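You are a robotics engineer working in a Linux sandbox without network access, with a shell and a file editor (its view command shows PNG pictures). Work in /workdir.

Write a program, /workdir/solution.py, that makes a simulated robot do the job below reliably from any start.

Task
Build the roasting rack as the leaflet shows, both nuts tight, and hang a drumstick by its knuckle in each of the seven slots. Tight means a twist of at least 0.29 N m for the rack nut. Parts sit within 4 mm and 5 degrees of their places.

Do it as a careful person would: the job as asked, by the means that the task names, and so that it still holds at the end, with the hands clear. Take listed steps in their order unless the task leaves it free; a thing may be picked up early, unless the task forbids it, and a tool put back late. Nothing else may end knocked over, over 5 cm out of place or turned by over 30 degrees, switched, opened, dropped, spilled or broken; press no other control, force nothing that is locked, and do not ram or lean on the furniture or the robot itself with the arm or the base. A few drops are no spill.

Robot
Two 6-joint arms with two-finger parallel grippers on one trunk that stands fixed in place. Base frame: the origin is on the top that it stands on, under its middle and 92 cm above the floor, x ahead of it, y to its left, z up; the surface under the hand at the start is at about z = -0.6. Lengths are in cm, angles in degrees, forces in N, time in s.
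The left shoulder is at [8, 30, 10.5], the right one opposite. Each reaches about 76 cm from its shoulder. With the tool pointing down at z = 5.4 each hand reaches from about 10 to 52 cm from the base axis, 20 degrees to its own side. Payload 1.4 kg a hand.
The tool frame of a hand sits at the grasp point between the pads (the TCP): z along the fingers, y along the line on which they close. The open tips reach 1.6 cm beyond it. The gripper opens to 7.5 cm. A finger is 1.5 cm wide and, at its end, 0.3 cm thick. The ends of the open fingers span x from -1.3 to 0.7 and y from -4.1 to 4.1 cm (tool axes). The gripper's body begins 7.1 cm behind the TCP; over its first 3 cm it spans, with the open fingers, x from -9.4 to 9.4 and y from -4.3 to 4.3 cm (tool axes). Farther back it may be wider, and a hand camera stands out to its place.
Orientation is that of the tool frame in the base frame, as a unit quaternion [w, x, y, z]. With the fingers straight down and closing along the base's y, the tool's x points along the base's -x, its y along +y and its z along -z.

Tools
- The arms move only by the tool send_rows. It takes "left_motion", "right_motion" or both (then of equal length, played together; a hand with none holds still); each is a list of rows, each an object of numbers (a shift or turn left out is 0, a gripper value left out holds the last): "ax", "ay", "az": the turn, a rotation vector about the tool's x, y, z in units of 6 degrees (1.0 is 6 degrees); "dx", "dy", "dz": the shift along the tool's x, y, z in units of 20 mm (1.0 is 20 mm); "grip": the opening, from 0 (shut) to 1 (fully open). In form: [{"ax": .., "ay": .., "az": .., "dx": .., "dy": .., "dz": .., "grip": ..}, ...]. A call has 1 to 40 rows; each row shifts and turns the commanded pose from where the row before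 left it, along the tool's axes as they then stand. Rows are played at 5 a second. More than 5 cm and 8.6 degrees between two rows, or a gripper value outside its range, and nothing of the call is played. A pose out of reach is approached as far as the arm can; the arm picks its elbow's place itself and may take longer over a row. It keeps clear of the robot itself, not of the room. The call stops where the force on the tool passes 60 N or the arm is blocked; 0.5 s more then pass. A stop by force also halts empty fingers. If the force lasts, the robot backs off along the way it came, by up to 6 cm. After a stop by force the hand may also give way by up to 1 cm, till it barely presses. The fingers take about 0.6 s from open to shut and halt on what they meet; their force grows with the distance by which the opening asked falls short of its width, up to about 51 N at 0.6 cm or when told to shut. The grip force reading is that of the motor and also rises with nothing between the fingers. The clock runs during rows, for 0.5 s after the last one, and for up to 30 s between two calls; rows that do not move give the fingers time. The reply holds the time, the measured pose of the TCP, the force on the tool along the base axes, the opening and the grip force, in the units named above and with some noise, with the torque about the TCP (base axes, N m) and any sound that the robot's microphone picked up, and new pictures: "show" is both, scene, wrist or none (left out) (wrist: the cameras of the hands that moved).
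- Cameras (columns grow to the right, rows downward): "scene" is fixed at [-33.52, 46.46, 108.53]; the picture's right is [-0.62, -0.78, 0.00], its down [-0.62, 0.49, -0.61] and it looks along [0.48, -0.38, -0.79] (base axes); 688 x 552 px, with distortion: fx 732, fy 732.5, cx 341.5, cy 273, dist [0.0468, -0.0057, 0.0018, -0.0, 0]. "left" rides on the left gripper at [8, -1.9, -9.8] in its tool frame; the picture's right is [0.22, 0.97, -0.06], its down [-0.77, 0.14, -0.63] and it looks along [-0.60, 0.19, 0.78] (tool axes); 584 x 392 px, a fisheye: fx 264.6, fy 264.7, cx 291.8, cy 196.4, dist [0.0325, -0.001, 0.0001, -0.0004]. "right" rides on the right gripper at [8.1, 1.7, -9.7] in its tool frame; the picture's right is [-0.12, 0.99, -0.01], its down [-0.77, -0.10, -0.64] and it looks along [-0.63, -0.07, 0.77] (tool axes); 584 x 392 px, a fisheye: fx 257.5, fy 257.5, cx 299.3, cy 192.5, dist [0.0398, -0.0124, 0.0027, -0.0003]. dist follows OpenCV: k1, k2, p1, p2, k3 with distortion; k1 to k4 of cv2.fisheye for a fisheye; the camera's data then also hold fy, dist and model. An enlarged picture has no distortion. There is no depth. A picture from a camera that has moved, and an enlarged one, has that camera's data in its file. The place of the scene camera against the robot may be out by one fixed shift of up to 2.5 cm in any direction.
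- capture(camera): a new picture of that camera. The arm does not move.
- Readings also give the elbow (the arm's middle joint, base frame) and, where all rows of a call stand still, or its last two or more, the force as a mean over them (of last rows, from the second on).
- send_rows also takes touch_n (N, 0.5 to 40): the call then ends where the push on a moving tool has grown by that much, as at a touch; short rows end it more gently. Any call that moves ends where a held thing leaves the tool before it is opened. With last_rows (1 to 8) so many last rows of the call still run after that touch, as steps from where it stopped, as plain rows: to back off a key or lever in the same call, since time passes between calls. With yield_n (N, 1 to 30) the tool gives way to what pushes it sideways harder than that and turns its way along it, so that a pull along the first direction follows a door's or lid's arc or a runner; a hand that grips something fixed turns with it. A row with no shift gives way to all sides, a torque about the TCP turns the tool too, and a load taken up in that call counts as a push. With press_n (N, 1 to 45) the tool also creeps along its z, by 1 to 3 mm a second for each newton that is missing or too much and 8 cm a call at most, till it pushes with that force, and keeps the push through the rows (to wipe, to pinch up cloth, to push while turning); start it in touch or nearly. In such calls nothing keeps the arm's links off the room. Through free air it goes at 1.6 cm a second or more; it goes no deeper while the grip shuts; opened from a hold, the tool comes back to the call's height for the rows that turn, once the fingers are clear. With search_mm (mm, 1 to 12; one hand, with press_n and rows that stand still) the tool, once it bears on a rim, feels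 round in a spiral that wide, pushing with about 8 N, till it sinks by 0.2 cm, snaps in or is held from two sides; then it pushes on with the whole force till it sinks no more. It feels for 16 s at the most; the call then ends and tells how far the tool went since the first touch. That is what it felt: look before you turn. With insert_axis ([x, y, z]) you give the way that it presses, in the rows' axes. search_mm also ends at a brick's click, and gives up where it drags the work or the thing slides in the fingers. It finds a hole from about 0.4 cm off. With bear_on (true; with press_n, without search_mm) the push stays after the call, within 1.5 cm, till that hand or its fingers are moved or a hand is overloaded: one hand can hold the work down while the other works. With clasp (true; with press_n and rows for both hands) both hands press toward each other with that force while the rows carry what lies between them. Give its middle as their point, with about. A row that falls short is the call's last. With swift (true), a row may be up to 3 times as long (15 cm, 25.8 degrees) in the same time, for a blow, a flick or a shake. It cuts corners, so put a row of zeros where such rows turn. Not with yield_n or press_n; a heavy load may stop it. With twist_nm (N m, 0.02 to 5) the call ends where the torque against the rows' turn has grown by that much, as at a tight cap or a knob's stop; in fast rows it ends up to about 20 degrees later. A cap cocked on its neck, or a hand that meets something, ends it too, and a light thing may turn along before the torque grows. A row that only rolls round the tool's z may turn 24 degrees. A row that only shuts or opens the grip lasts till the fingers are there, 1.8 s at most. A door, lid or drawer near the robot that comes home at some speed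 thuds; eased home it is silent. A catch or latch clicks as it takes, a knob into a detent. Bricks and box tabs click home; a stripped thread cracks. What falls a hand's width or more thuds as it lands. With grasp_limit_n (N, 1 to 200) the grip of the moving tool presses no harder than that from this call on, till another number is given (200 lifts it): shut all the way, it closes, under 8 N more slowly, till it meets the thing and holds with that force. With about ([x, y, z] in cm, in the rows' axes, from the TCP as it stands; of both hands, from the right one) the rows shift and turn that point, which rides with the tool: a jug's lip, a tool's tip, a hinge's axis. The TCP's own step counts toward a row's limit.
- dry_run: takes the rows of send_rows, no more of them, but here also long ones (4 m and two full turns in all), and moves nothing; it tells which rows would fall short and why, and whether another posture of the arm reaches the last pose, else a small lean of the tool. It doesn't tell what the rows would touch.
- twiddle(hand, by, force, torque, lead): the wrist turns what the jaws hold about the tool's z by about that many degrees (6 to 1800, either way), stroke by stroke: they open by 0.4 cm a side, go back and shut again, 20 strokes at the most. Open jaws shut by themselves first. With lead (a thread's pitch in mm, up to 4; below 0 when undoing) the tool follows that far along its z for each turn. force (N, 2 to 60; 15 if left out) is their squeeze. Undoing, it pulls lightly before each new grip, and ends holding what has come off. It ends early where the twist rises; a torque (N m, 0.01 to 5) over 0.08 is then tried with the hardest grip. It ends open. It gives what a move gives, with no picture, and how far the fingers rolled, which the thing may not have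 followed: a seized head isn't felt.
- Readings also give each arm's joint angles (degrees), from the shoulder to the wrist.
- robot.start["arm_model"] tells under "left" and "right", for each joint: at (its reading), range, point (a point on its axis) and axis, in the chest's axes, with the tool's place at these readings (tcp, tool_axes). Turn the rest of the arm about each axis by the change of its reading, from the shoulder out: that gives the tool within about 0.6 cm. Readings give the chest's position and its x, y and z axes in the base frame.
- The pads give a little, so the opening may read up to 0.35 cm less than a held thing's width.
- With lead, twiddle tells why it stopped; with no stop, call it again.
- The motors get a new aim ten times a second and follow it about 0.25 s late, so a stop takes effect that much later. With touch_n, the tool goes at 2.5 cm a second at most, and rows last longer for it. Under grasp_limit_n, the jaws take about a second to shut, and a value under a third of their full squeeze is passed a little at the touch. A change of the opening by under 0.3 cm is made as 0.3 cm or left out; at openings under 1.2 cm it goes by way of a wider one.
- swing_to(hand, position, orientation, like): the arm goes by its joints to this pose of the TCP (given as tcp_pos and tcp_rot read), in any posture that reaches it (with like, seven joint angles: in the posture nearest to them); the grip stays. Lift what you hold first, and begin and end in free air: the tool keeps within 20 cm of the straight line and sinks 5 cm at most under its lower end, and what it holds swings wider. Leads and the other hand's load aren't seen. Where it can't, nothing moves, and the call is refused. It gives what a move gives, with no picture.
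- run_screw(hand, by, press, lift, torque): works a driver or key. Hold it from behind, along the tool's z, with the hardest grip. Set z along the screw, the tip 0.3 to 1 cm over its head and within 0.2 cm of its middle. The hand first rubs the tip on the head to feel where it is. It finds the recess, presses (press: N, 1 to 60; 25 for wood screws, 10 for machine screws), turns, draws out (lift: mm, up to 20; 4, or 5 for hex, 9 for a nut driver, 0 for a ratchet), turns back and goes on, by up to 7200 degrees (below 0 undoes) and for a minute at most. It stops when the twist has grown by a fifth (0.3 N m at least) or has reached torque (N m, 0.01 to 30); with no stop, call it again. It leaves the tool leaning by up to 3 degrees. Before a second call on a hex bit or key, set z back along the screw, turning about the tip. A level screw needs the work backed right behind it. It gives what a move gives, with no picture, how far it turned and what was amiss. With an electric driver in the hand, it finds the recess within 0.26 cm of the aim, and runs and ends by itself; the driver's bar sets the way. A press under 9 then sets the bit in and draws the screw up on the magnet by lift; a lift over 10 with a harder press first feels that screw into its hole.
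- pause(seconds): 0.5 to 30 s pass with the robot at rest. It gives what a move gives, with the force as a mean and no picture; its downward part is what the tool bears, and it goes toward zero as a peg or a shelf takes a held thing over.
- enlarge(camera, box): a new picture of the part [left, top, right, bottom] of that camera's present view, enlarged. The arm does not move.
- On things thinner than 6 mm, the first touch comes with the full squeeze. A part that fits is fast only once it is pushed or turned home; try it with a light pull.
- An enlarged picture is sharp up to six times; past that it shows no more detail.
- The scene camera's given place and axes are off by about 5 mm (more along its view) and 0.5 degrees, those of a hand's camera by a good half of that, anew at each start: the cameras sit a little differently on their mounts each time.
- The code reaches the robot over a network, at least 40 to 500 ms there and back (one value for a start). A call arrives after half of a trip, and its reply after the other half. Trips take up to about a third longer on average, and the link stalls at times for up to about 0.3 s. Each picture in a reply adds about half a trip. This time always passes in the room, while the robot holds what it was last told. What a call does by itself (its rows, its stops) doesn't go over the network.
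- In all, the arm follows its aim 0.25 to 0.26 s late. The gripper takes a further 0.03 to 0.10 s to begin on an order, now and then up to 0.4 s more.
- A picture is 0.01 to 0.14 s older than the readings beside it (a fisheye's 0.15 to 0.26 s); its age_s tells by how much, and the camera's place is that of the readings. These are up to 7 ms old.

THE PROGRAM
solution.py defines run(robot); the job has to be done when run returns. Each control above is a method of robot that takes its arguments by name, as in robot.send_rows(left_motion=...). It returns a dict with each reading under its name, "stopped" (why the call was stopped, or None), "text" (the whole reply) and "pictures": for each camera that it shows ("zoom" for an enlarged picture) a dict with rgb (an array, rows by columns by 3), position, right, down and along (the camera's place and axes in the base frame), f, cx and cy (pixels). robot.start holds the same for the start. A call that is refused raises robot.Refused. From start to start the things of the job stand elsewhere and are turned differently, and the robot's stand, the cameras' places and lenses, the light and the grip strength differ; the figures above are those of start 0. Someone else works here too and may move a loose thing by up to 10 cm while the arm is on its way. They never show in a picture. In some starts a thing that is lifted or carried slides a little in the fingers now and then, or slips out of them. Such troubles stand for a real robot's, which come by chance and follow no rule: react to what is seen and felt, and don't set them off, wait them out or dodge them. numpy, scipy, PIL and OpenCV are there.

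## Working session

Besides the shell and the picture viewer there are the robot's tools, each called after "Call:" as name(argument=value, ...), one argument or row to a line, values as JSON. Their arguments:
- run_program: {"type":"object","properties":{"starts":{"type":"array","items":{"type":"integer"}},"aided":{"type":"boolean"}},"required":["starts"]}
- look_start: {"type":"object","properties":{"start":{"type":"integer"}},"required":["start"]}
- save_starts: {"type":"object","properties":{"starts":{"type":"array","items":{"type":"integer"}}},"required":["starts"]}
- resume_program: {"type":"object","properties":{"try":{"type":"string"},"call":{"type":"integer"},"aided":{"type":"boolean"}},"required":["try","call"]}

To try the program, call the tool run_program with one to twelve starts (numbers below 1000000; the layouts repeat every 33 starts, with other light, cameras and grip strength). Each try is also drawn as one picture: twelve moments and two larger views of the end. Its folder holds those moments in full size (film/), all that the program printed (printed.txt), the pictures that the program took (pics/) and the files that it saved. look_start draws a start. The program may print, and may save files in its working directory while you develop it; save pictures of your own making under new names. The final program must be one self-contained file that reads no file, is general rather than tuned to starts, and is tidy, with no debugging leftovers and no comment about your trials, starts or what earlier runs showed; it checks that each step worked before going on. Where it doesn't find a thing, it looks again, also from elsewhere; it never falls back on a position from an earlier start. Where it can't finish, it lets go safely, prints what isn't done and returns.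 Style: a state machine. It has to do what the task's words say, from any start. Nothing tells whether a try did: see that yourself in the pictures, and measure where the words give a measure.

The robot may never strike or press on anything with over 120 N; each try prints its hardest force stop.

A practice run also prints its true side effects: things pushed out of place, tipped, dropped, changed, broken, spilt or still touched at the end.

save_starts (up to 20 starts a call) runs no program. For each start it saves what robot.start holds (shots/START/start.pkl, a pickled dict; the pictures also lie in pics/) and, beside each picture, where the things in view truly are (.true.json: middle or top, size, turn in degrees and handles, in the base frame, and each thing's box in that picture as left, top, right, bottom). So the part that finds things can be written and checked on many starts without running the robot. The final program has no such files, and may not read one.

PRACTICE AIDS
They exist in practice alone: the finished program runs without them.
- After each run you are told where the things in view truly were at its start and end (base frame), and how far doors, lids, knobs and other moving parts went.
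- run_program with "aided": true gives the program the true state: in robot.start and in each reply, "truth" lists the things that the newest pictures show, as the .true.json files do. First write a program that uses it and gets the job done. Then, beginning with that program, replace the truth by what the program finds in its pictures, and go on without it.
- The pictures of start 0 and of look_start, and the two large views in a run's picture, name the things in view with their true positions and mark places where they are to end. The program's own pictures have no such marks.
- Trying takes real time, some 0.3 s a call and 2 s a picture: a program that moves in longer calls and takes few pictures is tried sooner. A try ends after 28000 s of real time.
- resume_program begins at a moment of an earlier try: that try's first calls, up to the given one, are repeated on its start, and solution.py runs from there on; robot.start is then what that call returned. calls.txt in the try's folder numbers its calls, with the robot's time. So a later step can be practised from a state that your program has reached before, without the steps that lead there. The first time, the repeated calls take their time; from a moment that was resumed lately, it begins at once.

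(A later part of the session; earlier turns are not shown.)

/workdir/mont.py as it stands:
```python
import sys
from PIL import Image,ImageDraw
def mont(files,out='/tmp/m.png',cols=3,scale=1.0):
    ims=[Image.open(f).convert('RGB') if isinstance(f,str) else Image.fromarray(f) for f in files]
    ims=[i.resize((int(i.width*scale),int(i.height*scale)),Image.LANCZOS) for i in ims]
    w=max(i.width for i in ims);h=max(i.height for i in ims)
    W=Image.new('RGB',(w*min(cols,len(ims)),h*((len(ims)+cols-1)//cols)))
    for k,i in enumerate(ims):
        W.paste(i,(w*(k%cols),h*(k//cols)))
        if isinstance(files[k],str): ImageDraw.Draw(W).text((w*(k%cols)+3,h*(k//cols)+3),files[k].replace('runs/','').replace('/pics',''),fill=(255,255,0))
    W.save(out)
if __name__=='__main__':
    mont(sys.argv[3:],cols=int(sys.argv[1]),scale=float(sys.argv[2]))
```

```bash
cd /workdir && cat src/find.py && cat t_hold.py && sed -n 1,130p src/kin.py
```

```text
# ---------------------------------------------------------------- searching
CELL, COUNTER = 0.2, ((2, -75), (62, 55))
# The ways in which a part may rest, and how far it may be from them.
RESTS = {
    "rail": [(pose(p=Z * z), (0.2, 0.2, 0.4, 1, 1, 1)) for z in (2.2, 0.8)],
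    "post": [(pose(p=Z * 0.5), (0.2, 0.2, 0.3, 0.1, 0.1, 23)), (pose(turn(Y, 90), (-7, 0, 1.1)), (0.4, 0.4, 0.5, 3, 3, 2))],
    "nut": [(pose(p=Z * 0.5), (0.2, 0.2, 0.3, 0, 0, 0)), (pose(turn(Y, 90), (-0.9, 0, 1.7)), (0.2, 0.2, 0.3, 0, 0, 8))],
    "drumstick": [(pose(turn(Y, 95), (4.5, 0, 1.9)), (0.3, 0.3, 0.4, 3, 3, 3))],
}


def trust(view, points):
    """How much a view counts at these points: the more, the nearer and the steeper it sees them."""
    shown = cv2.erode(view.shows(points).astype(np.uint8), np.ones((5, 5)))
    return np.float32(shown * view.eye[2] ** 4 / norm(points - view.eye) ** 6)


def peaks(score, count, apart):
    """Rows and columns of the highest summits that lie so many cm apart."""
    r, c = np.nonzero((score == ndimage.maximum_filter(score, int(2 * apart / CELL))) & (score > 0.1))
    return np.c_[r, c][np.argsort(-score[r, c])[:count]]


def level_matches(views, outline, rest, scale, count):
    """Poses in which an outline, as seen from above, lies best on the edges that the views agree on."""
    ends, cues = facing_edges(outline, scale, apply(inv(rest), 300 * Z))
    ends, cues = apply(rest, ends[::1 + len(ends) // 70]), cues[::1 + len(ends) // 70]
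    points, slopes, weights = grid(*COUNTER, CELL, np.median(ends[..., 2])), 0, 1e-6
    for view in views:
        image, weight = blur(sample(view.colours(), view.project(points)), 0.8), trust(view, points)[..., None]
        slopes += weight * np.dstack([cv2.Sobel(image, cv2.CV_32F, *d, scale=0.3) for d in ((1, 0), (0, 1))])
        weights += weight
    slopes, strengths, pad, (rows, cols) = slopes / weights, {}, int(16 / CELL), points.shape[:2]
    best, best_yaw = np.zeros((2, rows, cols), np.float32)
    for yaw in np.arange(0, 360, 20 / norm(ends[..., :2]).max()):
        turned, score = ends @ turn(Z, yaw).T, np.zeros_like(best)
        ways = np.round(heading(turned[:, 0] - turned[:, 1]) / 15) % 24
        for (c, r, _), way, cue in zip(np.round(turned.mean(1) / CELL).astype(int) + pad, ways, cues):
            if (way, *cue) not in strengths:
                strengths[(way, *cue)] = np.pad(edge_strength(slopes, turn(Z, 15 * way)[:2, 0], cue), pad).astype(np.float32)
            score += strengths[(way, *cue)][r:r + rows, c:c + cols]
        best_yaw[score > best] = yaw
        best = np.maximum(best, score)
    return [pose(turn(Z, best_yaw[r, c]), points[r, c] * (1, 1, 0)) @ rest for r, c in peaks(best / len(ends), count, 2.2)]


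def upright_matches(views, rest, count):
    """Poses at which the views agree on the two sides of a thin upright bar."""
    floor, scores = grid(*COUNTER, CELL, 0), []
    for z in (4, 7, 10, 12.5):
        points, score, weights = floor + Z * z, 0, 0.3
        for view in views:
            shown = view.shows(points)
            p = points[shown]
            sight = unit(p - view.eye)
            along = unit(view.project(p + Z) - view.project(p))
            sides = [edge_strength(view.slopes(view.project(p + d * unit(np.cross(sight, Z))), 2), along, np.zeros(3)) for d in (-0.7, 0.7)]
            weight, both = np.zeros((2, *shown.shape))
            weight[shown], both[shown] = np.minimum(3 * norm(sight[:, :2]), 1) * (25 / norm(p - view.eye)) ** 2, np.minimum(*sides)
            score, weights = score + weight * both, weights + weight
        scores.append(score / weights)
    return [shifted(rest, floor[r, c]) for r, c in peaks(np.prod(scores, 0) ** (1 / len(scores)), count, 2.2)]


def best_views(views, points, count=5):
    """The views that show these points whole and largest."""
    return sorted(views, key=lambda v: -v.shows(points).mean() ** 2 * v.f / norm(points.mean(0) - v.eye))[:count]


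def confirm(views, kind, guess, scale, spread, scale_spread=0.0):
    points = apply(guess, OUTLINES[kind][:, :3] * scale)
    return Fit(OUTLINES[kind], best_views(views, points), guess, scale, pose(p=points.mean(0)), spread, scale_spread)


def find_tray(views):
    """Fits of the tray to pairs of sockets; their distance gives the scale of all parts."""
    sockets = [T[:3, 3] for T in level_matches(views, SOCKET, pose(), 1.0, 6)]
    return [confirm(views, "tray", pose(turn(Z, heading(a - b)), (a + b) / 2), norm(a - b) / (2 * SOCKET_X), (0.1, 0.1, 0, 0, 0, 0.5), 0.01)
            for a in sockets for b in sockets if a[1] < b[1] and abs(norm(a - b) / (2 * SOCKET_X) - 1) < 0.14]


def find(views, kind, scale, count, fallen=False):
    """Fits of a kind of part at the places where it seems to be; one that may have fallen can rest in more ways."""
    fits = []
    for rest, spread in RESTS[kind] if fallen else RESTS[kind][:1]:
        if kind == "post" and rest[2, 2] > 0.5:
            guesses = upright_matches(views, rest, count)
        else:
            guesses = level_matches(views, OUTLINES[kind], rest, scale, count)
        fits += [confirm(views, kind, guess, scale, spread) for guess in guesses]
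    return fits


def relief(views, floor):
    """Heights of the tall things on a raster: at each cell the level at which the views' patterns agree best."""
    levels, greys, scores = np.arange(29.0), [blur(v.tones().mean(-1), 1.2) for v in views], []
    for z in levels:
        points, total, squares, count = floor + Z * z, 0, 0, 0
        for view, grey in zip(views, greys):
            seen = np.float32((trust(view, points) > 0) & (norm(points - view.eye) < 3.2 * (view.eye[2] - z)))
            image = sample(grey, view.project(points))
            detail = image - blur(image, 2)
            detail *= seen / np.sqrt(blur(detail ** 2, 2.5) + 0.02 ** 2)
            total, squares, count = total + detail, squares + detail ** 2, count + seen
        scores.append(blur((total ** 2 - squares) / (count * (count - 1) + 4), 2))
    heights = levels[np.argmax(scores, 0)] * (np.max(scores, 0) > 0.35)
    patches = ndimage.label(heights > 6)[0]
    return heights * (patches > 0) * (np.bincount(patches.ravel())[patches] > 25)
from off import *
import sys,time
D=pickle.load(open('/tmp/ds.pkl','rb'))
MEAT=lathe(DRUMSTICK_PROFILE[:9],12); MEAT=MEAT[MEAT[:,2]!=MEAT[:,5]]
def swung(view, pivot, scale):
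    swing, tilt = combinations(range(-80, 121, 4), range(-24, 25, 3))
    poses = pivot @ pose(turn(Y, swing) @ turn(X, 180 + tilt)) @ pose(p=-KNUCKLE_MIDDLE * scale * Z)
    redness = view.colours() @ np.float32(REDDER)
    bone = np.median(sample(redness, view.project(apply(pivot, ring(0.4, 9, 0)))))
    points, normals = (np.einsum("mij,nj->mni", poses[:, :3, :3], v) for v in ((MEAT[:, :3] + MEAT[:, 3:6]) * scale / 2, MEAT[:, 6:9]))
    points += poses[:, None, :3, 3]
    areas = np.maximum((normals * (view.eye - points)).sum(-1), 0) * norm(MEAT[:, 3:5]) / norm(view.eye - points) ** 3
    view = view.without([apply(pivot, np.vstack([ring(1.0, 8, Z * z) for z in (-.5, .5)]))])
    meaty = np.clip((sample(redness, view.project(points)) - bone - 0.13) / .06, -1, 1)
    w = areas * view.shows(points)
    k = (w * meaty).sum(1).argmax()
    return poses[k], (w[k] * meaty[k]).sum() / w[k].sum(), swing[k], tilt[k]
RING=int(sys.argv[1])
O=OUTLINES['drumstick']
if RING:
    r=ring(0.6,16,-1.4*Z); n=unit((r+np.roll(r,-1,0))*(1,1,0))
    O=np.vstack([O,edges(r,np.roll(r,-1,0),n,n,1,np.multiply(REDDER,RING))])
res=[];ims=[]
for i,d in enumerate(D):
    for v in d['views']: v.covered=None
    rail=Part('rail',d['rail'],d['scale']); V=[v.without([rail.corners()],rail.T[2,3]).without([apply(T,O[:,:3]*d['scale']*(1.1,1.1,1)) for T in d['hung']],rail.T[2,3]) for v in d['views']]
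    tool=V[0].tool; t=time.time()
    T,q,sw,ti=swung(V[0],tool@pose(p=(-.1,0,.75)),d['scale'])
    fr=T@pose(p=KNUCKLE_MIDDLE*d['scale']*Z)
    f=Fit(O,V,T,d['scale'],fr,(.2,.05,.2,3,6,0))
    f=Fit(O,V,f.T,d['scale'],fr,(.2,.05,.2,3,6,0))
    h=inv(tool)@f.T
    res.append((i,q,sw,ti,lean_of(h[:3,2]),-np.degrees(np.arcsin(h[1,2])),f.support,f.merit,f.pieces,*apply(h,KNUCKLE_MIDDLE*d['scale']*Z),time.time()-t))
    ims.append(np.hstack([cv2.resize(over(v,O,f.T,d['scale']),(292,292)) for v in V]))
    for v in d['views']: v.cache.clear()
res=np.array(res); pickle.dump((res,ims),open('/tmp/res%d.pkl'%RING,'wb'))
print(np.percentile(res,(0,5,25,50,75,95,100),axis=0)); print(res[np.argsort(res[:,6])[:12]])
import collections
import contextlib
import copy
import math

import cv2
import numpy as np
from scipy import linalg, ndimage, optimize, spatial
from scipy.spatial.transform import Rotation

# ---------------------------------------------------------------- geometry
X, Y, Z = np.eye(3)
DOWN = np.diag([-1.0, 1.0, -1.0])


def norm(v):
    return np.linalg.norm(v, axis=-1)


def unit(v):
    return np.asarray(v, float) / np.maximum(norm(v), 1e-12)[..., None]


def turn(axis, angle=1.0):
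    """Rotation matrices of the rotation vectors axis * angle, in degrees."""
    w = np.radians(np.asarray(axis, float) * np.asarray(angle, float)[..., None])
    return Rotation.from_rotvec(w.reshape(-1, 3)).as_matrix().reshape(w.shape + (3,))


def turn_of(R):
    return np.degrees(Rotation.from_matrix(R[..., :3, :3]).as_rotvec())


def pose(R=np.eye(3), p=(0, 0, 0)):
    T = np.zeros(np.broadcast_shapes(R.shape[:-2], np.shape(p)[:-1]) + (4, 4))
    T[..., :3, :3], T[..., :3, 3], T[..., 3, 3] = R[..., :3, :3], p, 1
    return T


def inv(T):
    return np.linalg.inv(T)


def apply(T, points):
    return np.asarray(points, float) @ T[:3, :3].T + T[:3, 3]


def shifted(T, d):
    return pose(T, T[..., :3, 3] + d)


def wrap(angle, period=360.0):
    return (angle + period / 2) % period - period / 2


def heading(v):
    return np.degrees(np.arctan2(v[..., 1], v[..., 0]))


def combinations(*values):
    """Every combination of the given values, as one flat array for each."""
    return [a.ravel() for a in np.meshgrid(*values, indexing="ij")]


def line(A, B, step=1.0, step_deg=5.0):
    """Poses from A, which is left out, straight to B."""
    w, d = turn_of(inv(A) @ B), B[:3, 3] - A[:3, 3]
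    shares = np.linspace(0, 1, 1 + max(1, math.ceil(norm(d) / step), math.ceil(norm(w) / step_deg)))[1:]
    return pose(A[:3, :3] @ turn(w, shares), A[:3, 3] + d * shares[:, None])


# -------------------------------------------------------------- kinematics
UPPER, FORE, FORE_RISE = 26.4, math.hypot(24.5, 6.0), math.atan2(6.0, 24.5)
WRIST_DROP, WRIST_TO_TCP = 7.4, np.array([4.4, 0.0, 16.63])
JOINT_AXES = (2, 1, 1, 1, 0, 2)
SIDE = {"left": 1.0, "right": -1.0}
LOW = np.array([-145.0, -50.0, 28.0, -88.0, -88.0, -118.0])
HIGH = np.array([145.0, 115.0, 160.0, 88.0, 88.0, 118.0])


def foot(hand):
    return np.array([6.0, 30.0 * SIDE[hand], 10.5])


def chain(hand, q):
    """Frames at the six joints and the tool, for angles (azimuth, shoulder, elbow, pitch, sway, roll)."""
    angles = np.radians(np.asarray(q) - (0, 0, 90, 90, 0, 0))
    offsets = (foot(hand), (2, 0, 0), (0, 0, UPPER), (24.5, 0, 6), (0, 0, -WRIST_DROP), (0, 0, 0))
    T, frames = np.eye(4), []
    for k, (offset, axis) in enumerate(zip(offsets, JOINT_AXES)):
        step = np.zeros(angles.shape[:-1] + (4, 4)) + pose(p=offset)
        a, b, sine = (axis + 1) % 3, (axis + 2) % 3, np.sin(angles[..., k])
        step[..., a, a] = step[..., b, b] = np.cos(angles[..., k])
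        step[..., b, a], step[..., a, b] = sine, -sine
        T = T @ step
        frames.append(T)
    return frames + [T @ pose(DOWN, DOWN @ WRIST_TO_TCP)]


def forward(hand, q):
    return chain(hand, q)[-1]


def inverse(hand, T):
    """Joint angles for tool poses, whatever the limits; not a number beyond the arm's length."""
    w = T[..., :3, 3] - T[..., :3, :3] @ WRIST_TO_TCP - foot(hand)
    M = turn(Z, -heading(w)) @ T[..., :3, :3] @ DOWN
    pitch = np.arctan2(M[..., 0, 2], M[..., 2, 2])
    sway, roll = -np.arcsin(np.clip(M[..., 1, 2], -1, 1)), np.arctan2(M[..., 1, 0], M[..., 1, 1])
    r, h = norm(w[..., :2]) - 2 + WRIST_DROP * np.sin(pitch), w[..., 2] + WRIST_DROP * np.cos(pitch)
    cosine = (r * r + h * h - UPPER ** 2 - FORE ** 2) / (2 * UPPER * FORE)
    bend = np.arccos(np.where(abs(cosine) < 0.985, cosine, np.nan))
    shoulder, elbow = np.arctan2(r, h) - np.arctan2(FORE * np.sin(bend), UPPER + FORE * cosine), bend + FORE_RISE
    return np.degrees(np.stack([np.radians(heading(w)), shoulder, elbow, pitch + math.pi - shoulder - elbow, sway, roll], -1))


def slack(q):
    """Degrees left to the nearest joint limit; below zero where the angles are out of reach."""
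    return np.nan_to_num(np.minimum(q - LOW, HIGH - q).min(-1), nan=-90.0)


def effort(a, b):
    """Roughly how far the arm has to move between joint angles."""
    return norm((a - b) * (0.8, 0.8, 0.7, 0.5, 0.4, 0.25))


def read_pose(reply, hand):
    w, x, y, z = reply[hand + "_tcp_rot"]
    return pose(Rotation.from_quat([x, y, z, w]).as_matrix(), reply[hand + "_tcp_pos"])
```

```bash
cd /workdir && sed -n 1,125p src/cam.py; cat src/dv.py src/rec.py; cat dry.py dry.sh ed.py
```

```text
# ----------------------------------------------------------------- pictures
def zoom_box(lens, centre, half):
    """Box of the fisheye picture whose enlargement shows the square of that centre and half width (tangents)."""
    rows, cols = lens["rgb"].shape[:2]
    middle, focal = np.array([lens["cx"], lens["cy"]]), np.array([lens["f"], lens["fy"]])
    angles = np.linspace(0, 1.45, 200)
    radii = angles * (1 + sum(k * angles ** (2 * i + 2) for i, k in enumerate(lens["dist"])))

    def box(p):
        return np.r_[p[:2], np.minimum(p[:2] + p[2:], [cols, rows])]

    def misfit(p):
        b = box(p)
        d = (np.array([(u, v) for u in np.linspace(b[0], b[2], 3) for v in np.linspace(b[1], b[3], 3)]) - middle) / focal
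        r = np.linalg.norm(d, axis=1) + 1e-9
        t = d * (np.tan(np.interp(r, radii, angles)) / r)[:, None]
        lo, hi = t.min(0), t.max(0)
        return np.r_[(lo + hi) / 2 - centre, (hi - lo).max() / 2 - half, 0.03 * ((hi - lo) / 2 - half)]

    guess = middle + focal * unit(centre) * np.interp(math.atan(norm(centre)), angles, radii)
    guess = np.clip(guess, 30, [cols - 30, rows - 30])
    fit = optimize.least_squares(misfit, np.r_[guess - 25, 50, 50], max_nfev=30,
                                 bounds=([0, 0, 20, 20], [cols - 20, rows - 20, cols, rows]))
    return [int(round(v)) for v in box(fit.x)]


def camera_pose(picture):
    axes = np.c_[picture["right"], picture["down"], picture["along"]]
    return pose(Rotation.from_matrix(axes).as_matrix(), picture["position"])


def blur(image, sigma):
    return cv2.GaussianBlur(image, (0, 0), sigma)


def sample(image, uv):
    """Bilinear values of an image at pixel places of any shape."""
    flat = np.asarray(uv, np.float32).reshape(-1, 2)
    padded = np.zeros((math.ceil(len(flat) / 512 + 1e-6) * 512, 2), np.float32)
    padded[:len(flat)] = flat
    out = cv2.remap(image, padded.reshape(-1, 512, 2), None, cv2.INTER_LINEAR, borderMode=cv2.BORDER_REPLICATE)
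    return out.reshape(len(padded), -1)[:len(flat)].reshape(np.shape(uv)[:-1] + image.shape[2:])


def grid(lo, hi, step, z):
    """Points of a level raster, indexed [y, x]."""
    x, y = np.meshgrid(np.arange(lo[0], hi[0], step), np.arange(lo[1], hi[1], step))
    return np.stack([x, y, np.full_like(x, z)], -1)


FINGER_CORNERS = np.array([(0.8, 0, 1.8), (0.8, 0.35, 1.8), (-0.8, 0, 1.8), (-0.8, 0.35, 1.8), (-9, 0, -4.8), (-9, 3.5, -4.8),
                           (0.9, 0, -6.5), (0.9, 2.6, -6.0)])


class View:
    """An enlarged picture of a hand camera, with the arm's angles and the camera's pose."""

    def __init__(self, picture, hand, q, opening):
        self.rgb, self.hand, self.q, self.opening = np.ascontiguousarray(picture["rgb"], np.uint8), hand, q, opening
        self.f, self.centre = picture["f"], np.array([picture["cx"], picture["cy"]])
        self.T = self.tool = self.play = self.covered = None
        self.doubt, self.cache = 0.15, {}

    @property
    def eye(self):
        return self.T[:3, 3]

    def tones(self):
        return np.log(self.rgb.astype(np.float32) + 12)

    def colours(self):
        """Brightness, red against green, and yellow against blue."""
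        return self.tones() @ np.array([[0.2, 1.2, 0.4], [0.25, -1.2, 0.4], [0.15, 0, -0.8]], np.float32)

    def slopes(self, uv, sigma):
        """The colours' slopes to the right and downward at pixel places, over about sigma pixels."""
        level = int(np.clip(round(math.log2(max(sigma, 1) / 1.2)), 0, 4))
        if level not in self.cache:
            image = blur(self.colours(), 1.2 * 2 ** level)[::2 ** level, ::2 ** level]
            self.cache[level] = [cv2.Sobel(image, cv2.CV_32F, *d, scale=0.45) for d in ((1, 0), (0, 1))]
        return np.concatenate([sample(s, uv / 2 ** level) for s in self.cache[level]], -1)

    def project(self, points):
        c = (points - self.eye) @ self.T[:3, :3]
        return c[..., :2] / np.maximum(c[..., 2:], 1e-2) * self.f + self.centre

    def magnification(self, points):
        return self.f / np.maximum((points - self.eye) @ self.T[:3, 2], 1.0)

    def inside(self, uv, border=2):
        return ((uv > border) & (uv < np.array(self.rgb.shape[1::-1]) - 1 - border)).all(-1)

    def hide(self, corners, below=99.0):
        """Rule out what lies, below some level, in the part of the picture that a thing with these corners covers."""
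        if self.covered is None:
            self.covered = np.full(self.rgb.shape[:2], -99, np.float32)
            for side in (-1, 1):
                self.hide(apply(self.tool, (FINGER_CORNERS + Y * self.opening / 2) * (1, side, 1)))
        corners = corners[(corners - self.eye) @ self.T[:3, 2] > 1]
        if len(corners):
            hull = cv2.convexHull(self.project(corners).astype(np.int32))
            self.covered = np.maximum(self.covered, cv2.fillConvexPoly(self.covered.copy(), hull, float(below)))

    def without(self, covers, below=99.0):
        """A copy of the view in which these things are ruled out too."""
        view = copy.copy(self)
        for corners in covers:
            view.hide(corners, below)
        return view

    def shows(self, points):
        """Whether points fall in the picture, clear of the hand's own fingers and of all else that hides them."""
        self.hide(np.zeros((0, 3)))
        uv = self.project(points)
        return self.inside(uv) & (sample(self.covered, np.round(uv)) < points[..., 2])

    def rays(self, uv):
        t = (np.asarray(uv, float) - self.centre) / self.f
        return np.concatenate([t, np.ones_like(t[..., :1])], -1) @ self.T[:3, :3].T

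    def on_level(self, uv, z):
        r = self.rays(uv)
        return self.eye + r * (z - self.eye[2]) / r[..., 2:]

import os as _os, traceback as _tb, sys as _sys, glob as _glob, json as _json
_out=open('out.txt','w'); _rob=None; _t0=_tm.time()
def P(*a): print('[%d]'%(len(_rob.log)-1),*['%.2f'%x if isinstance(x,float) else x for x in a],file=_out,flush=True)
_nfit=[0]; CAP=7000
def show(s,guess):
    _nfit[0]+=1; D=inv(s.frame)@s.T@inv(guess)@s.frame; views=s.views
    P('  fit%d'%_nfit[0],[n for n,o in OUTLINES.items() if o is s.outline][0],s.T[:3,3],'d',D[:3,3],turn_of(D),'sup',s.support,float(s.merit),s.pieces,''.join('L' if v.doubt<.1 else '-' for v in views))
    ims=[]
    for v in views[-3:]:
        im=v.rgb[...,::-1].copy()
        for e in visible_edges(s.outline,s.T,s.scale,v)[0]:
            cv2.polylines(im,[np.clip(v.project(apply(s.T,np.array([e[0]*.75+e[1]*.25,e[0]*.25+e[1]*.75])))*16,-1e6,1e6).astype(np.int32).reshape(-1,1,2)],False,(0,255,0),1,cv2.LINE_AA,4)
        ims.append(cv2.resize(im,(584,584)))
    if ims: cv2.imwrite('fit%03d.jpg'%_nfit[0],np.hstack(ims))
_refit=refit
def refit(o,v,guess,*a):
    f=_refit(o,v,guess,*a); show(f,guess); return f
def dump(o):
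    if isinstance(o,Rec): return 'robot'
    if isinstance(o,type) and globals().get(o.__name__) is o: return 'class '+o.__name__
    if isinstance(o,Exception): return 'trouble'
    if o is _rob.Refused: return 'class Trouble'
def checkpoint(name,J):
    V=J.__dict__.pop('views',None)
    if V: _pk.dump((J.calibration.__dict__,[v.__getstate__() for v in V],[]),open('cal.pkl','wb'))
    if name in('choose','rise','recover'): return
    P('time',_rob.log[-1][2].get('clock'),int(_tm.time()-_t0))
    p=_pk.Pickler(open('ck_%d.pkl'%(len(_rob.log)-1+OFFSET),'wb')); p.persistent_id=dump; p.dump(J); _rob.save()
    if name==STOP or _tm.time()-_t0>CAP or len(J.troubles)>9: print('CUT'); raise KeyboardInterrupt
def restore(f):
    u=_pk.Unpickler(open(f,'rb')); u.persistent_load=lambda i:_rob if i=='robot' else Trouble() if i=='trouble' else globals()[i[6:]]; return u.load()
View.__getstate__=lambda s:dict(s.__dict__,cache={})
def run(robot):
    global _rob
    _rob=robot=Rec(robot)
    try:
        if RESUME:
            J=restore('/workdir/runs/%s/ck_%d.pkl'%(RESUME,OFFSET)); st=J.state; Job.rise=lambda s:(HOOK(s) or st)
        else: J=Job(robot)
        J.run()
    except KeyboardInterrupt: pass
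    except Exception: P(_tb.format_exc()); print('EXC')
    finally: robot.save()
def HOOK(J): pass

import pickle as _pk, time as _tm
np.set_printoptions(precision=2, suppress=True, linewidth=200)
class Rec:
    def __init__(s, robot):
        s.r = robot; s.start = robot.start; s.Refused = robot.Refused; s.log = [('start', {}, s.strip(robot.start))]
    def strip(s, r):
        o = dict(r); o['pictures'] = {c: {k: v for k, v in p.items() if k != 'rgb'} for c, p in (r.get('pictures') or {}).items()}
        return o
    def __getattr__(s, n):
        def f(**k):
            t = _tm.time(); r = getattr(s.r, n)(**k); o = s.strip(r); o['wall'] = _tm.time() - t
            s.log.append((n, k, o))
            for w in ('thud', 'crack', 'click', 'heard', 'sound'):
                if w in r['text']: i = r['text'].index(w); P('SOUND', r['text'][max(i - 40, 0):i + 60].replace('\n', ' | ')); break
            return r
        return f
    def save(s):
        _pk.dump(s.log, open('log.pkl', 'wb'))
# dry.py starts... : run the state machine on a perfect kinematic robot with true part poses (no vision)
import sys,json,glob,pickle,time,os
import numpy as np
np.set_printoptions(precision=1,suppress=True,linewidth=200)
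exec(''.join(open('/workdir/src/%s.py'%x).read() for x in 'kin cam fit find arm room plan job'.split()))
V=int(os.environ.get('V',0)); LOG=[]
def P(*a):
    LOG.append(a)
    if V and a[0] not in('fast','wrench','above','below','miss','open','held','seen','home'): print(*['%.2f'%x if isinstance(x,float) else x for x in a])
def checkpoint(*a): pass
class Fake:
    class Refused(Exception): pass
    def __init__(s,n):
        s.start=pickle.load(open(f'/workdir/shots/{n%33}/start.pkl','rb')); s.T={h:forward(h,np.array([0,-8,82,84,0,0.])) for h in SIDE}; s.op={h:7.5 for h in SIDE}
        s.rows=0; s.worst=np.full(5,9.)
    def reply(s):
        r=dict(stopped=None,text='')
        for h in SIDE:
            x,y,z,w=Rotation.from_matrix(s.T[h][:3,:3]).as_quat()
            r.update({h+'_tcp_pos':s.T[h][:3,3],h+'_tcp_rot':[w,x,y,z],h+'_opening':s.op[h],h+'_finger_force':2,h+'_wrist_force':[0,0,0],h+'_ft_torque':[0,0,.6 if hasattr(s,'J') and s.J.part and s.J.part.turns>5.5 else .06]})
        return r
    def send_rows(s,swift,grasp_limit_n,**m):
        (k,rows),=m.items(); h=k[:-7]
        for row in rows:
            s.T[h]=s.T[h]@pose(turn(np.array([row['ax'],row['ay'],row['az']])*6),np.array([row['dx'],row['dy'],row['dz']])*2); s.rows+=1
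            if 'grip' in row: s.op[h]=row['grip']*7.5 or WIDTHS[s.J.part.kind]*s.J.scale
            q=inverse(h,s.T[h])
            if slack(q)<-2.5: P('LIMIT',h,q)
        return s.reply()
class NoView:
    def __getattr__(s,n): return lambda *a,**k:s
Arm.glance=Arm.look=lambda s,*a:NoView()
best_views=lambda v,*a:v
_sweep=Arm.sweep
def sweep(s,way):
    J=s.robot.J; c=np.vstack([s.aim,way]); q=np.vstack([np.linspace(a,b,12) for a,b in zip(c,c[1:])])
    G=J.room.gaps(s,q).min((0,2)); s.robot.worst=np.minimum(s.robot.worst,G)
    if G.min()<0: P('TIGHT',s.hand,J.state,G)
    if len(way)>1: P('vias',len(way)-1,int(effort(c[1:],c[:-1]).sum()),int(effort(c[0],c[-1])))
    if s.load and s.load.kind=='drumstick':
        for x in q: swing(s,s.tool(x))
    _sweep(s,way)
Arm.sweep=sweep
def swing(a,tool):
    g=lean_of(tool[2,:3]); lam=max(a.lam,12) if a.squeeze>3 else a.lam; a.alpha=np.clip(a.alpha,g-lam,g+lam)
class Dry(Job):
    def rise(s):
        
        for a in s.arms: a.reply=a.robot.reply(); a.aim=a.sent=a.q
        n=s.n; th={}; rnd=s.rnd=np.random.default_rng(n)
        for f in glob.glob(f'/workdir/shots/{n%33}/pics/*.true.json'):
            for t in json.load(open(f))['things']: th[t['name'],tuple(t['centre'])]=t
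        s.calibration.errors=s.calibration.errors+np.tile(ERROR_SPREAD*np.r_[np.ones(6),np.zeros(15)],2)*rnd.normal(0,1,42)
        tr=next(t for t in th.values() if t['name']=='drip tray'); s.scale=k=tr['size'][0]/29.2; z0=tr['foot_top_z'][0]
        floor=grid(*SPACE,1.0,0); s.room.tall=0*floor[...,0]
        for t in th.values():
            c=np.array(t['centre'])-z0*Z; nm=t['name']
            if nm=='kettle': s.room.tall=25.*(np.minimum(norm(floor[...,:2]-c[:2])-10,norm(floor[...,:2]-t['handles'][0][:2])-4)<0)
            if 'yaw' not in t: continue
            R=turn(Z,t['yaw']); lo,hi=np.array(t['foot_top_z'])-z0
            if nm=='drip tray': p=s.tray=Part('tray',pose(R,c*(1,1,0)),k); p.seat=0
            elif nm=='slotted rail': p=s.rail=Part('rail',pose(R@turn(Z,180*rnd.integers(2)),(*c[:2],hi)),k)
            elif nm in('rack post','rack nut'): p=Part(nm[5:],pose(R,(*c[:2],lo)),k)
            elif nm=='chicken drumstick': p=Part('drumstick',pose(turn(Z,t['yaw']-90)@turn(Y,95),c)@pose(p=4.55*k*Z),k)
            else: continue
            s.room.parts.append(p)
        for arm in s.arms: arm.rest[0]=SIDE[arm.hand]*np.clip(1.5*(SIDE[arm.hand]*s.tray.T[1,3]-6),0,40)
        s.room.fence(); s.setup(); return 'choose'
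    def setup(s): pass
    def track(s,*a,**k): pass
    def grips(s,*a): return True
    def search(s):
        p=s.missing.pop(0); s.room.parts.append(p)
        if p.kind=='drumstick' and s.state0!='shift': p.T=getattr(p,'was',p.T)
        return 'choose'
    state0=''
    def move_part(s):
        r=Job.move_part(s); s.part.was=s.part.T; return r
    def seize(s,plan):
        plan.part.was=plan.part.T; Job.seize(s,plan); a=plan.arm; a.alpha=lean_of(a.hold[:3,2]); a.lam=s.rnd.choice([2,10,20,40])
    def check_hold(s,arm,views,outline=None):
        if outline=='drumstick':
            swing(arm,arm.tool()); T=leaning(0,arm.alpha,np.zeros(3),0.); arm.hold=inv(T)@dangle(T,arm.grasped)
        arm.load.T=arm.tool()@arm.hold; return True
def test(n,cls=Dry):
    LOG.clear(); r=Fake(n); r.J=J=cls(r); J.n=n; t=time.process_time()
    import io,contextlib
    with contextlib.redirect_stdout(sys.stdout if V else io.StringIO()): J.run()
    m=' '.join('%s%s%.1f'%(a[1][0],a[3][0].upper(),a[4]) for a in LOG if a[0]=='fetch')
    tr=collections.Counter(str(a[2])[:28] for a in LOG if a[0]=='TROUBLE')
    print(n,m,'st',[int(a[1]-a[2]) for a in LOG if a[0]=='stroke'],'up',sum(a[0]=='upright' for a in LOG),r.worst,'lim',sum(a[0]=='LIMIT' for a in LOG),'%ds'%(time.process_time()-t),dict(tr) or '',flush=True)
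    return J
MOST_TROUBLES=6; FRICTION=FRICTION*0
if __name__=='__main__':
    for n in sys.argv[1:]: test(int(n))
#!/bin/bash
# dry.sh offset : all 33 layouts
cd /workdir; export OMP_NUM_THREADS=1; o=${1:-0}; (python ${2:-dry.py} $(seq $o $((o+16))) > /tmp/d1.txt 2>&1 &  python ${2:-dry.py} $(seq $((o+17)) $((o+32))) > /tmp/d2.txt 2>&1; wait); cat /tmp/d1.txt /tmp/d2.txt | sed -E -e 's/  */ /g' -e 's/[pnd][LR](0\.[7-9]|1\.[0-9]) //g' -e 's/lim 0 //'
def sub(f,a,b):
    f='/workdir/src/'+f+'.py'; s=open(f).read(); assert s.count(a)==1,(f,s.count(a),a); open(f,'w').write(s.replace(a,b))
def between(f,a,b,new):
    """replace from the start of a up to the start of b"""
    f='/workdir/src/'+f+'.py'; s=open(f).read(); assert s.count(a)==1,(f,s.count(a),a); i=s.index(a); j=s.index(b,i+1) if b else len(s); open(f,'w').write(s[:i]+new+s[j:])
```

```bash
cd /workdir && sed -n 125,313p src/cam.py; cat off.py drop.py; cp -r src /workdir/src_ctx5_backup
```

```text
        return self.eye + r * (z - self.eye[2]) / r[..., 2:]


# -------------------------------------------------------------- calibration
LINK_MASSES = ((1, 1.47, (0, 0, 13.2)), (2, 0.98, (12.2, 0, 5.4)), (3, 0.47, (0, 0, -5.8)),
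               (4, 0.4, (0, 0, -3.6)), (5, 0.7, (0, 0, -7)))
# An arm's errors: six joint offsets, four sags under weight, two plays, the camera's turn and shift on its mount,
# and the shift of the arm's foot against the counter, whose top is the plane z = 0 of all that follows.
ERROR_MEAN = np.r_[np.zeros(6), 0.06, 0.06, 0.22, 0.38, 0.23, 0.08, np.zeros(8), 0.5]
ERROR_SPREAD = np.r_[1.5, 0.7, 1.0, 2, 2, 3, 0.02, 0.03, 0.1, 0.3, 0.08, 0.08, [0.3] * 3, 0.4, 0.3, 0.4, [0.3] * 3]
SHARED_SPREAD = np.r_[np.zeros(20), 0.4]
ERROR_DOUBT = np.kron(np.eye(2), np.diag(ERROR_SPREAD ** 2)) + np.kron(np.ones((2, 2)), np.diag(SHARED_SPREAD ** 2))
PLAY_SPREAD = np.array([0.25, 0.08, 0.1, 0.15, 0.3, 0.15])
N_ERRORS = len(ERROR_DOUBT)
OWN_ERRORS = {"left": slice(0, N_ERRORS // 2), "right": slice(N_ERRORS // 2, N_ERRORS)}


def speckles(view):
    """The counter's dark specks in a view: pixel places, and the pattern around each as seen from above."""
    reach = min(2.1 * view.eye[2], 58.0)
    coarse = grid(view.eye - reach, view.eye + reach, 1.0, 0)
    coarse = coarse[view.inside(view.project(coarse)) & (np.linalg.norm(coarse - view.eye, axis=-1) < reach)]
    if len(coarse) < 30:
        return np.zeros((0, 2)), np.zeros((0, 81), np.float32)
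    points = grid(coarse.min(0) - 1, coarse.max(0) + 1, 0.1, 0)
    uv = view.project(points)
    grey = sample(blur(view.tones().mean(-1), 0.6), uv)
    busy = cv2.morphologyEx(blur(grey, 2.5), cv2.MORPH_GRADIENT, np.ones((9, 9))) > 0.22
    plain = view.inside(uv) & (np.linalg.norm(points - view.eye, axis=-1) < reach) & ~busy
    plain = cv2.erode(plain.astype(np.uint8), np.ones((7, 7)), borderValue=0) > 0
    depth = blur(grey, 3.0) - blur(grey, 1.1)
    r, c = np.nonzero(plain & (depth == cv2.dilate(depth, np.ones((5, 5)))) & (depth > 0.014))
    best = np.argsort(-depth[r, c])[:1500]
    r, c = r[best], c[best]
    at = np.stack([c, r], -1).astype(float)
    for k, (before, after) in enumerate(((depth[r, c - 1], depth[r, c + 1]), (depth[r - 1, c], depth[r + 1, c]))):
        at[:, k] += 0.5 * (before - after) / np.minimum(before + after - 2 * depth[r, c], -1e-9)
    pattern = np.tanh(sample(depth, at[:, None] + grid((-8, -8), (9, 9), 2, 0)[..., :2].reshape(-1, 2)) / 0.03)
    pattern[:, 40] = 0
    return view.project(points[0, 0] + np.c_[at, np.zeros(len(at))] * 0.1), unit(pattern).astype(np.float32)


def pair_up(places, patterns, other_places, other_patterns, within):
    """Indices of the specks that two sets share."""
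    if min(len(places), len(other_places)) < 12:
        return [], []
    near = spatial.cKDTree(places).sparse_distance_matrix(spatial.cKDTree(other_places), within, output_type="ndarray")
    likeness = np.zeros((len(places), len(other_places)), np.float32)
    likeness[near["i"], near["j"]] = (patterns @ other_patterns.T)[near["i"], near["j"]]
    j = likeness.argmax(1)
    i = np.nonzero((likeness.max(1) > 0.68) & (likeness.argmax(0)[j] == np.arange(len(j))))[0]
    if len(i) < 12:
        return [], []
    H, good = cv2.findHomography(places[i, :2], other_places[j[i], :2], cv2.RANSAC, 0.1, maxIters=4000)
    if H is None or good.sum() < 12:
        return [], []
    i = i[good[:, 0] > 0]
    return i, j[i]


def landing(view, uv):
    """Where pixels fall on the counter, and how that changes with the camera's turn and place."""
    points = view.on_level(uv, 0)
    v = points - view.eye
    slide = np.zeros((len(v), 2, 3))
    slide[:, 0, 0] = slide[:, 1, 1] = 1
    slide[:, :, 2] = -v[:, :2] / v[:, 2:]
    return points, np.concatenate([np.cross(v[:, None], slide), slide], -1)


def error_terms(hand, q):
    """How each of an arm's errors adds to its joint angles."""
    frames = chain(hand, q)
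    weights = [(k, frames[k][..., :3, :] @ (*c, 1), 0.0981 * m) for k, m, c in LINK_MASSES]
    M = np.zeros(np.shape(q) + ERROR_MEAN.shape) + np.eye(6, len(ERROR_MEAN))
    for j in range(1, 5):
        lever = sum(w * (c - frames[j][..., :3, 3]) for k, c, w in weights if k >= j)
        M[..., j, 5 + j] = np.cross(lever, frames[j][..., :3, JOINT_AXES[j]])[..., 2]
    M[..., 3, 10], M[..., 4, 11] = np.tanh(M[..., 3, 8] / 0.1), np.tanh(M[..., 4, 9] / 0.1)
    return M


class Calibration:
    """Where the hands truly are: learnt, and checked at each picture, from the specks of the counter."""

    def __init__(self, start):
        self.mount = {h: inv(read_pose(start, h)) @ camera_pose(start["pictures"][h]) for h in SIDE}
        self.errors, self.doubt = np.tile(ERROR_MEAN, 2), ERROR_DOUBT
        self.marks, self.patterns = np.zeros((0, 3)), np.zeros((0, 81), np.float32)

    def offset(self, hand, q):
        return error_terms(hand, q) @ self.errors[OWN_ERRORS[hand]]

    def stand(self, hand):
        return self.errors[OWN_ERRORS[hand]][18:]

    def camera(self, hand):
        """The camera's true pose in the tool frame."""
        e, mount = self.errors[OWN_ERRORS[hand]], self.mount[hand]
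        return pose(turn(e[12:15]) @ mount[:3, :3], mount[:3, 3] + e[15:18])

    def view(self, picture, hand, opening):
        view = View(picture, hand, inverse(hand, camera_pose(picture) @ inv(self.mount[hand])), opening)
        self.place(view, np.zeros(6))
        return view

    def place(self, view, play):
        """Set a view's pose; gives how its turn and place change with the errors and the play."""
        hand, terms = view.hand, error_terms(view.hand, view.q)
        frames = [shifted(f, self.stand(hand)) for f in chain(hand, view.q + self.offset(hand, view.q) + play)]
        view.play, view.tool, view.T = play.copy(), frames[-1], frames[-1] @ self.camera(hand)
        axes = np.radians([f[:3, a] for f, a in zip(frames, JOINT_AXES)])
        joints = np.c_[axes, np.cross(axes, [view.eye - f[:3, 3] for f in frames[:6]])].T
        own = joints @ terms
        own[:3, 12:15], own[3:, 15:18], own[3:, 18:] = np.radians(view.tool[:3, :3]), view.tool[:3, :3], np.eye(3)
        J = np.c_[np.zeros((6, N_ERRORS)), joints]
        J[:, OWN_ERRORS[hand]] = own
        return J

    def learn(self, views):
        """Fit both arms to overlapping views and map the specks; gives the views that are tied in."""
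        plays = np.zeros((len(views), 6))
        for within, tolerances in ((7.0, (5, 2, 0.5, 0.2, 0.1, 0.05)), (0.6, (0.1, 0.05, 0.04))):
            found = [speckles(v) for v in views]
            places = [v.on_level(uv, 0) for v, (uv, _) in zip(views, found)]
            pairs = [(a, b, *pair_up(places[a], found[a][1], places[b], found[b][1], within))
                     for a in range(len(views)) for b in range(a)]
            pairs = [p for p in pairs if len(p[2])]
            for tolerance in tolerances:
                self.adjust(views, plays, found, pairs, tolerance)
        places = [v.on_level(uv, 0) for v, (uv, _) in zip(views, found)]
        sums, counts = [p.copy() for p in places], [np.ones(len(p)) for p in places]
        for a, b, i, j in pairs:
            good = np.linalg.norm(places[a][i] - places[b][j], axis=1) < 0.08
            for one, k, other, m in ((a, i[good], b, j[good]), (b, j[good], a, i[good])):
                sums[one][k] += places[other][m]
                counts[one][k] += 1
        count = np.concatenate(counts)
        marks, patterns = np.concatenate(sums) / count[:, None], np.concatenate([f[1] for f in found])
        shared = np.nonzero(count > 1)[0]
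        shared = shared[np.unique(np.round(marks[shared] / 0.15), axis=0, return_index=True)[1]]
        self.marks, self.patterns, self.doubt = marks[shared], patterns[shared], ERROR_DOUBT
        return [v for v, specks in zip(views, found) if self.locate(v, specks)]

    def adjust(self, views, plays, found, pairs, tolerance):
        """One Gauss-Newton step over both arms' errors and each view's play."""
        H = linalg.block_diag(np.linalg.inv(ERROR_DOUBT), np.diag(np.tile(PLAY_SPREAD, len(views)) ** -2.0))
        g = H @ np.r_[self.errors - np.tile(ERROR_MEAN, 2), plays.ravel()]
        chains, landings = np.zeros((len(views), 6, len(g))), []
        for k, view in enumerate(views):
            chains[k][:, np.r_[:N_ERRORS, N_ERRORS + 6 * k + np.arange(6)]] = self.place(view, plays[k])
            landings.append(landing(view, found[k][0]))
        for a, b, i, j in pairs:
            e = (landings[a][0][i] - landings[b][0][j])[:, :2]
            w = 0.08 ** -2 / (1 + (e ** 2).sum(1) / tolerance ** 2) ** 2
            J, C = np.concatenate([landings[a][1][i], -landings[b][1][j]], -1), np.r_[chains[a], chains[b]]
            # A misfit counts relative to the cameras' height, or shrinking the whole scene would lessen it.
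            J[:, :, [5, 11]] -= e[:, :, None] / (views[a].eye[2] + views[b].eye[2])
            weighted = (J * w[:, None, None]).reshape(-1, 12).T
            H += C.T @ (weighted @ J.reshape(-1, 12)) @ C
            g += C.T @ (weighted @ e.ravel())
        step = -np.linalg.solve(H, g)
        self.errors += step[:N_ERRORS]
        plays += step[N_ERRORS:].reshape(-1, 6)
        for view, play in zip(views, plays):
            self.place(view, play)

    def locate(self, view, specks=None):
        """Tie a view to the mapped specks and refine the arms' errors by it; tells whether that worked."""
        uv, patterns = specks or speckles(view)
        shown = view.inside(view.project(self.marks), -10)
        marks = self.marks[shown]
        i, j = pair_up(view.on_level(uv, 0), patterns, marks, self.patterns[shown], 1.5)
        if len(i) < 20:
            return False
        before, x = self.errors, np.zeros(N_ERRORS + 6)
        prior = linalg.block_diag(np.linalg.inv(self.doubt), np.diag(PLAY_SPREAD ** -2.0))
        for tolerance in (2, 0.3, 0.1, 0.04, 0.04):
            chained = self.place(view, x[N_ERRORS:])
            points, J = landing(view, uv[i])
            e, J = (points - marks[j])[:, :2], J @ chained
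            w = 0.05 ** -2 / (1 + (e ** 2).sum(1) / tolerance ** 2) ** 2
            H = prior + np.einsum("n,nai,naj->ij", w, J, J, optimize=True)
            x -= np.linalg.solve(H, prior @ x + np.einsum("n,nai,na->i", w, J, e))
            self.errors = before + x[:N_ERRORS]
        self.doubt = np.linalg.inv(H)[:N_ERRORS, :N_ERRORS]
        self.place(view, x[N_ERRORS:])
        view.doubt = 0.03
        return True
# offline replay helper: R=Run('022_start0',ck); R.view(call) ; code namespace g
import os,pickle,glob,numpy as np,cv2
from PIL import Image
from mont import mont
import __main__
np.set_printoptions(precision=2,suppress=True,linewidth=200)
g=__main__.__dict__
exec(''.join(open('/workdir/src/%s.py'%x).read() for x in 'kin cam fit find arm room plan job'.split()),g)
g['P']=lambda *a:print(*['%.2f'%x if isinstance(x,float) else x for x in a])
class Run:
    def __init__(s,name,ck=None,offset=0):
        s.d=d='/workdir/runs/'+name; s.L=L=pickle.load(open(d+'/log.pkl','rb'))
        fs=sorted(glob.glob(d+'/pics/*_zoom.png'),key=lambda f:int(os.path.basename(f).split('_')[0]))
        s.calls=[i for i,(n,k,r) in enumerate(L) if i and 'zoom' in r['pictures']]
        s.files=dict(zip(s.calls,fs[:len(s.calls)] if not offset else fs[len(fs)-len(s.calls):]))
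        s.cks=sorted(int(f.split('_')[-1][:-4]) for f in glob.glob(d+'/ck_*.pkl'))
        if ck is not None: s.load(ck)
    def load(s,ck):
        ck=max([c for c in s.cks if c<=ck] or [s.cks[0]])
        u=pickle.Unpickler(open(s.d+'/ck_%d.pkl'%ck,'rb')); u.persistent_load=lambda i:None if i=='robot' else g['Trouble']() if i=='trouble' else g[i[6:]]
        s.J=u.load(); return s.J
    def view(s,c,play=None):
        n,k,r=s.L[c]; p=dict(r['pictures']['zoom'],rgb=np.array(Image.open(s.files[c]).convert('RGB'))); h=k['camera']
        op=[x[2][h+'_opening'] for x in s.L[:c] if h+'_opening' in x[2]][-1]
        C=s.J.calibration; v=C.view(p,h,op)
        if play is None and s.L[c-1][0]=='enlarge' and s.L[c-1][1]['camera']==h:
            w=s.view(c-1); C.place(v,w.play); v.doubt=w.doubt
        else: C.locate(v)
        return v
def over(v,outline,T,s,im=None,c=(0,255,0)):
    im=v.rgb.copy() if im is None else im
    for e in g['visible_edges'](g['OUTLINES'][outline] if isinstance(outline,str) else outline,T,s,v)[0]:
        cv2.polylines(im,[np.clip(v.project(g['apply'](T,np.array([e[0]*.75+e[1]*.25,e[0]*.25+e[1]*.75])))*16,-1e6,1e6).astype(np.int32).reshape(-1,1,2)],False,c,1,cv2.LINE_AA,4)
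    return im
# drop.py starts... : dry run in which one part of each kind falls at a random place
import sys
exec(open('/workdir/dry.py').read().replace("if __name__=='__main__'","if 0"))
class D(Dry):
    def setup(s): s.todo={'post':s.rnd.integers(2),'nut':s.rnd.integers(2),'drumstick':s.rnd.integers(7)}; s.notes=[]
    def fetch(s,plan):
        Dry.fetch(s,plan); p=plan.part; k=p.kind
        if s.todo.get(k)==len(s.room.fitted(k)):
            del s.todo[k]; rnd=s.rnd
            while 1:
                a=rnd.uniform(0,1.2); c=p.T[:3,3]*(1-a)+a*s.tray.at(rnd.uniform(-12,12),0,0)[:3,3]+rnd.normal(0,4,3); loc=apply(inv(s.tray.T),c*(1,1,0))
                inn=(abs(loc[:2])<TRAY_HALF*s.scale).all(); c[2]=.4*inn; tilt={'post':90,'drumstick':95,'nut':rnd.choice([0,90,180])}[k]
                T=spun(p,turn(Z,rnd.uniform(0,360))@turn(Y,tilt),[c])[0]
                if s.room.overlap(p,T)<0 and s.room.to_surroundings(apply(T,p.balls[:,:3]),p.balls[:,3]).min()>0: break
            p.T=p.was=T; plan.arm.load=None; plan.arm.grip(3); s.room.fence(); s.notes.append('%s%d%s(%d,%d)'%(k[0],tilt,'T'*int(inn),*c[:2])); raise Trouble('drop')
MOST_TROUBLES=12
for n in sys.argv[1:]:
    import io
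    with contextlib.redirect_stdout(sys.stdout if V else io.StringIO()): J=test(int(n),D)
    tr=collections.Counter(str(a[1])[:6]+':'+str(a[2])[:26] for a in LOG if a[0]=='TROUBLE' and str(a[2])!='drop')
    print(n,'ok  ' if all(p.seat is not None for p in J.room.parts) and not J.missing else 'FAIL',*J.notes,'sh',sum(a[0]=='shift' for a in LOG),dict(tr),flush=True)
```

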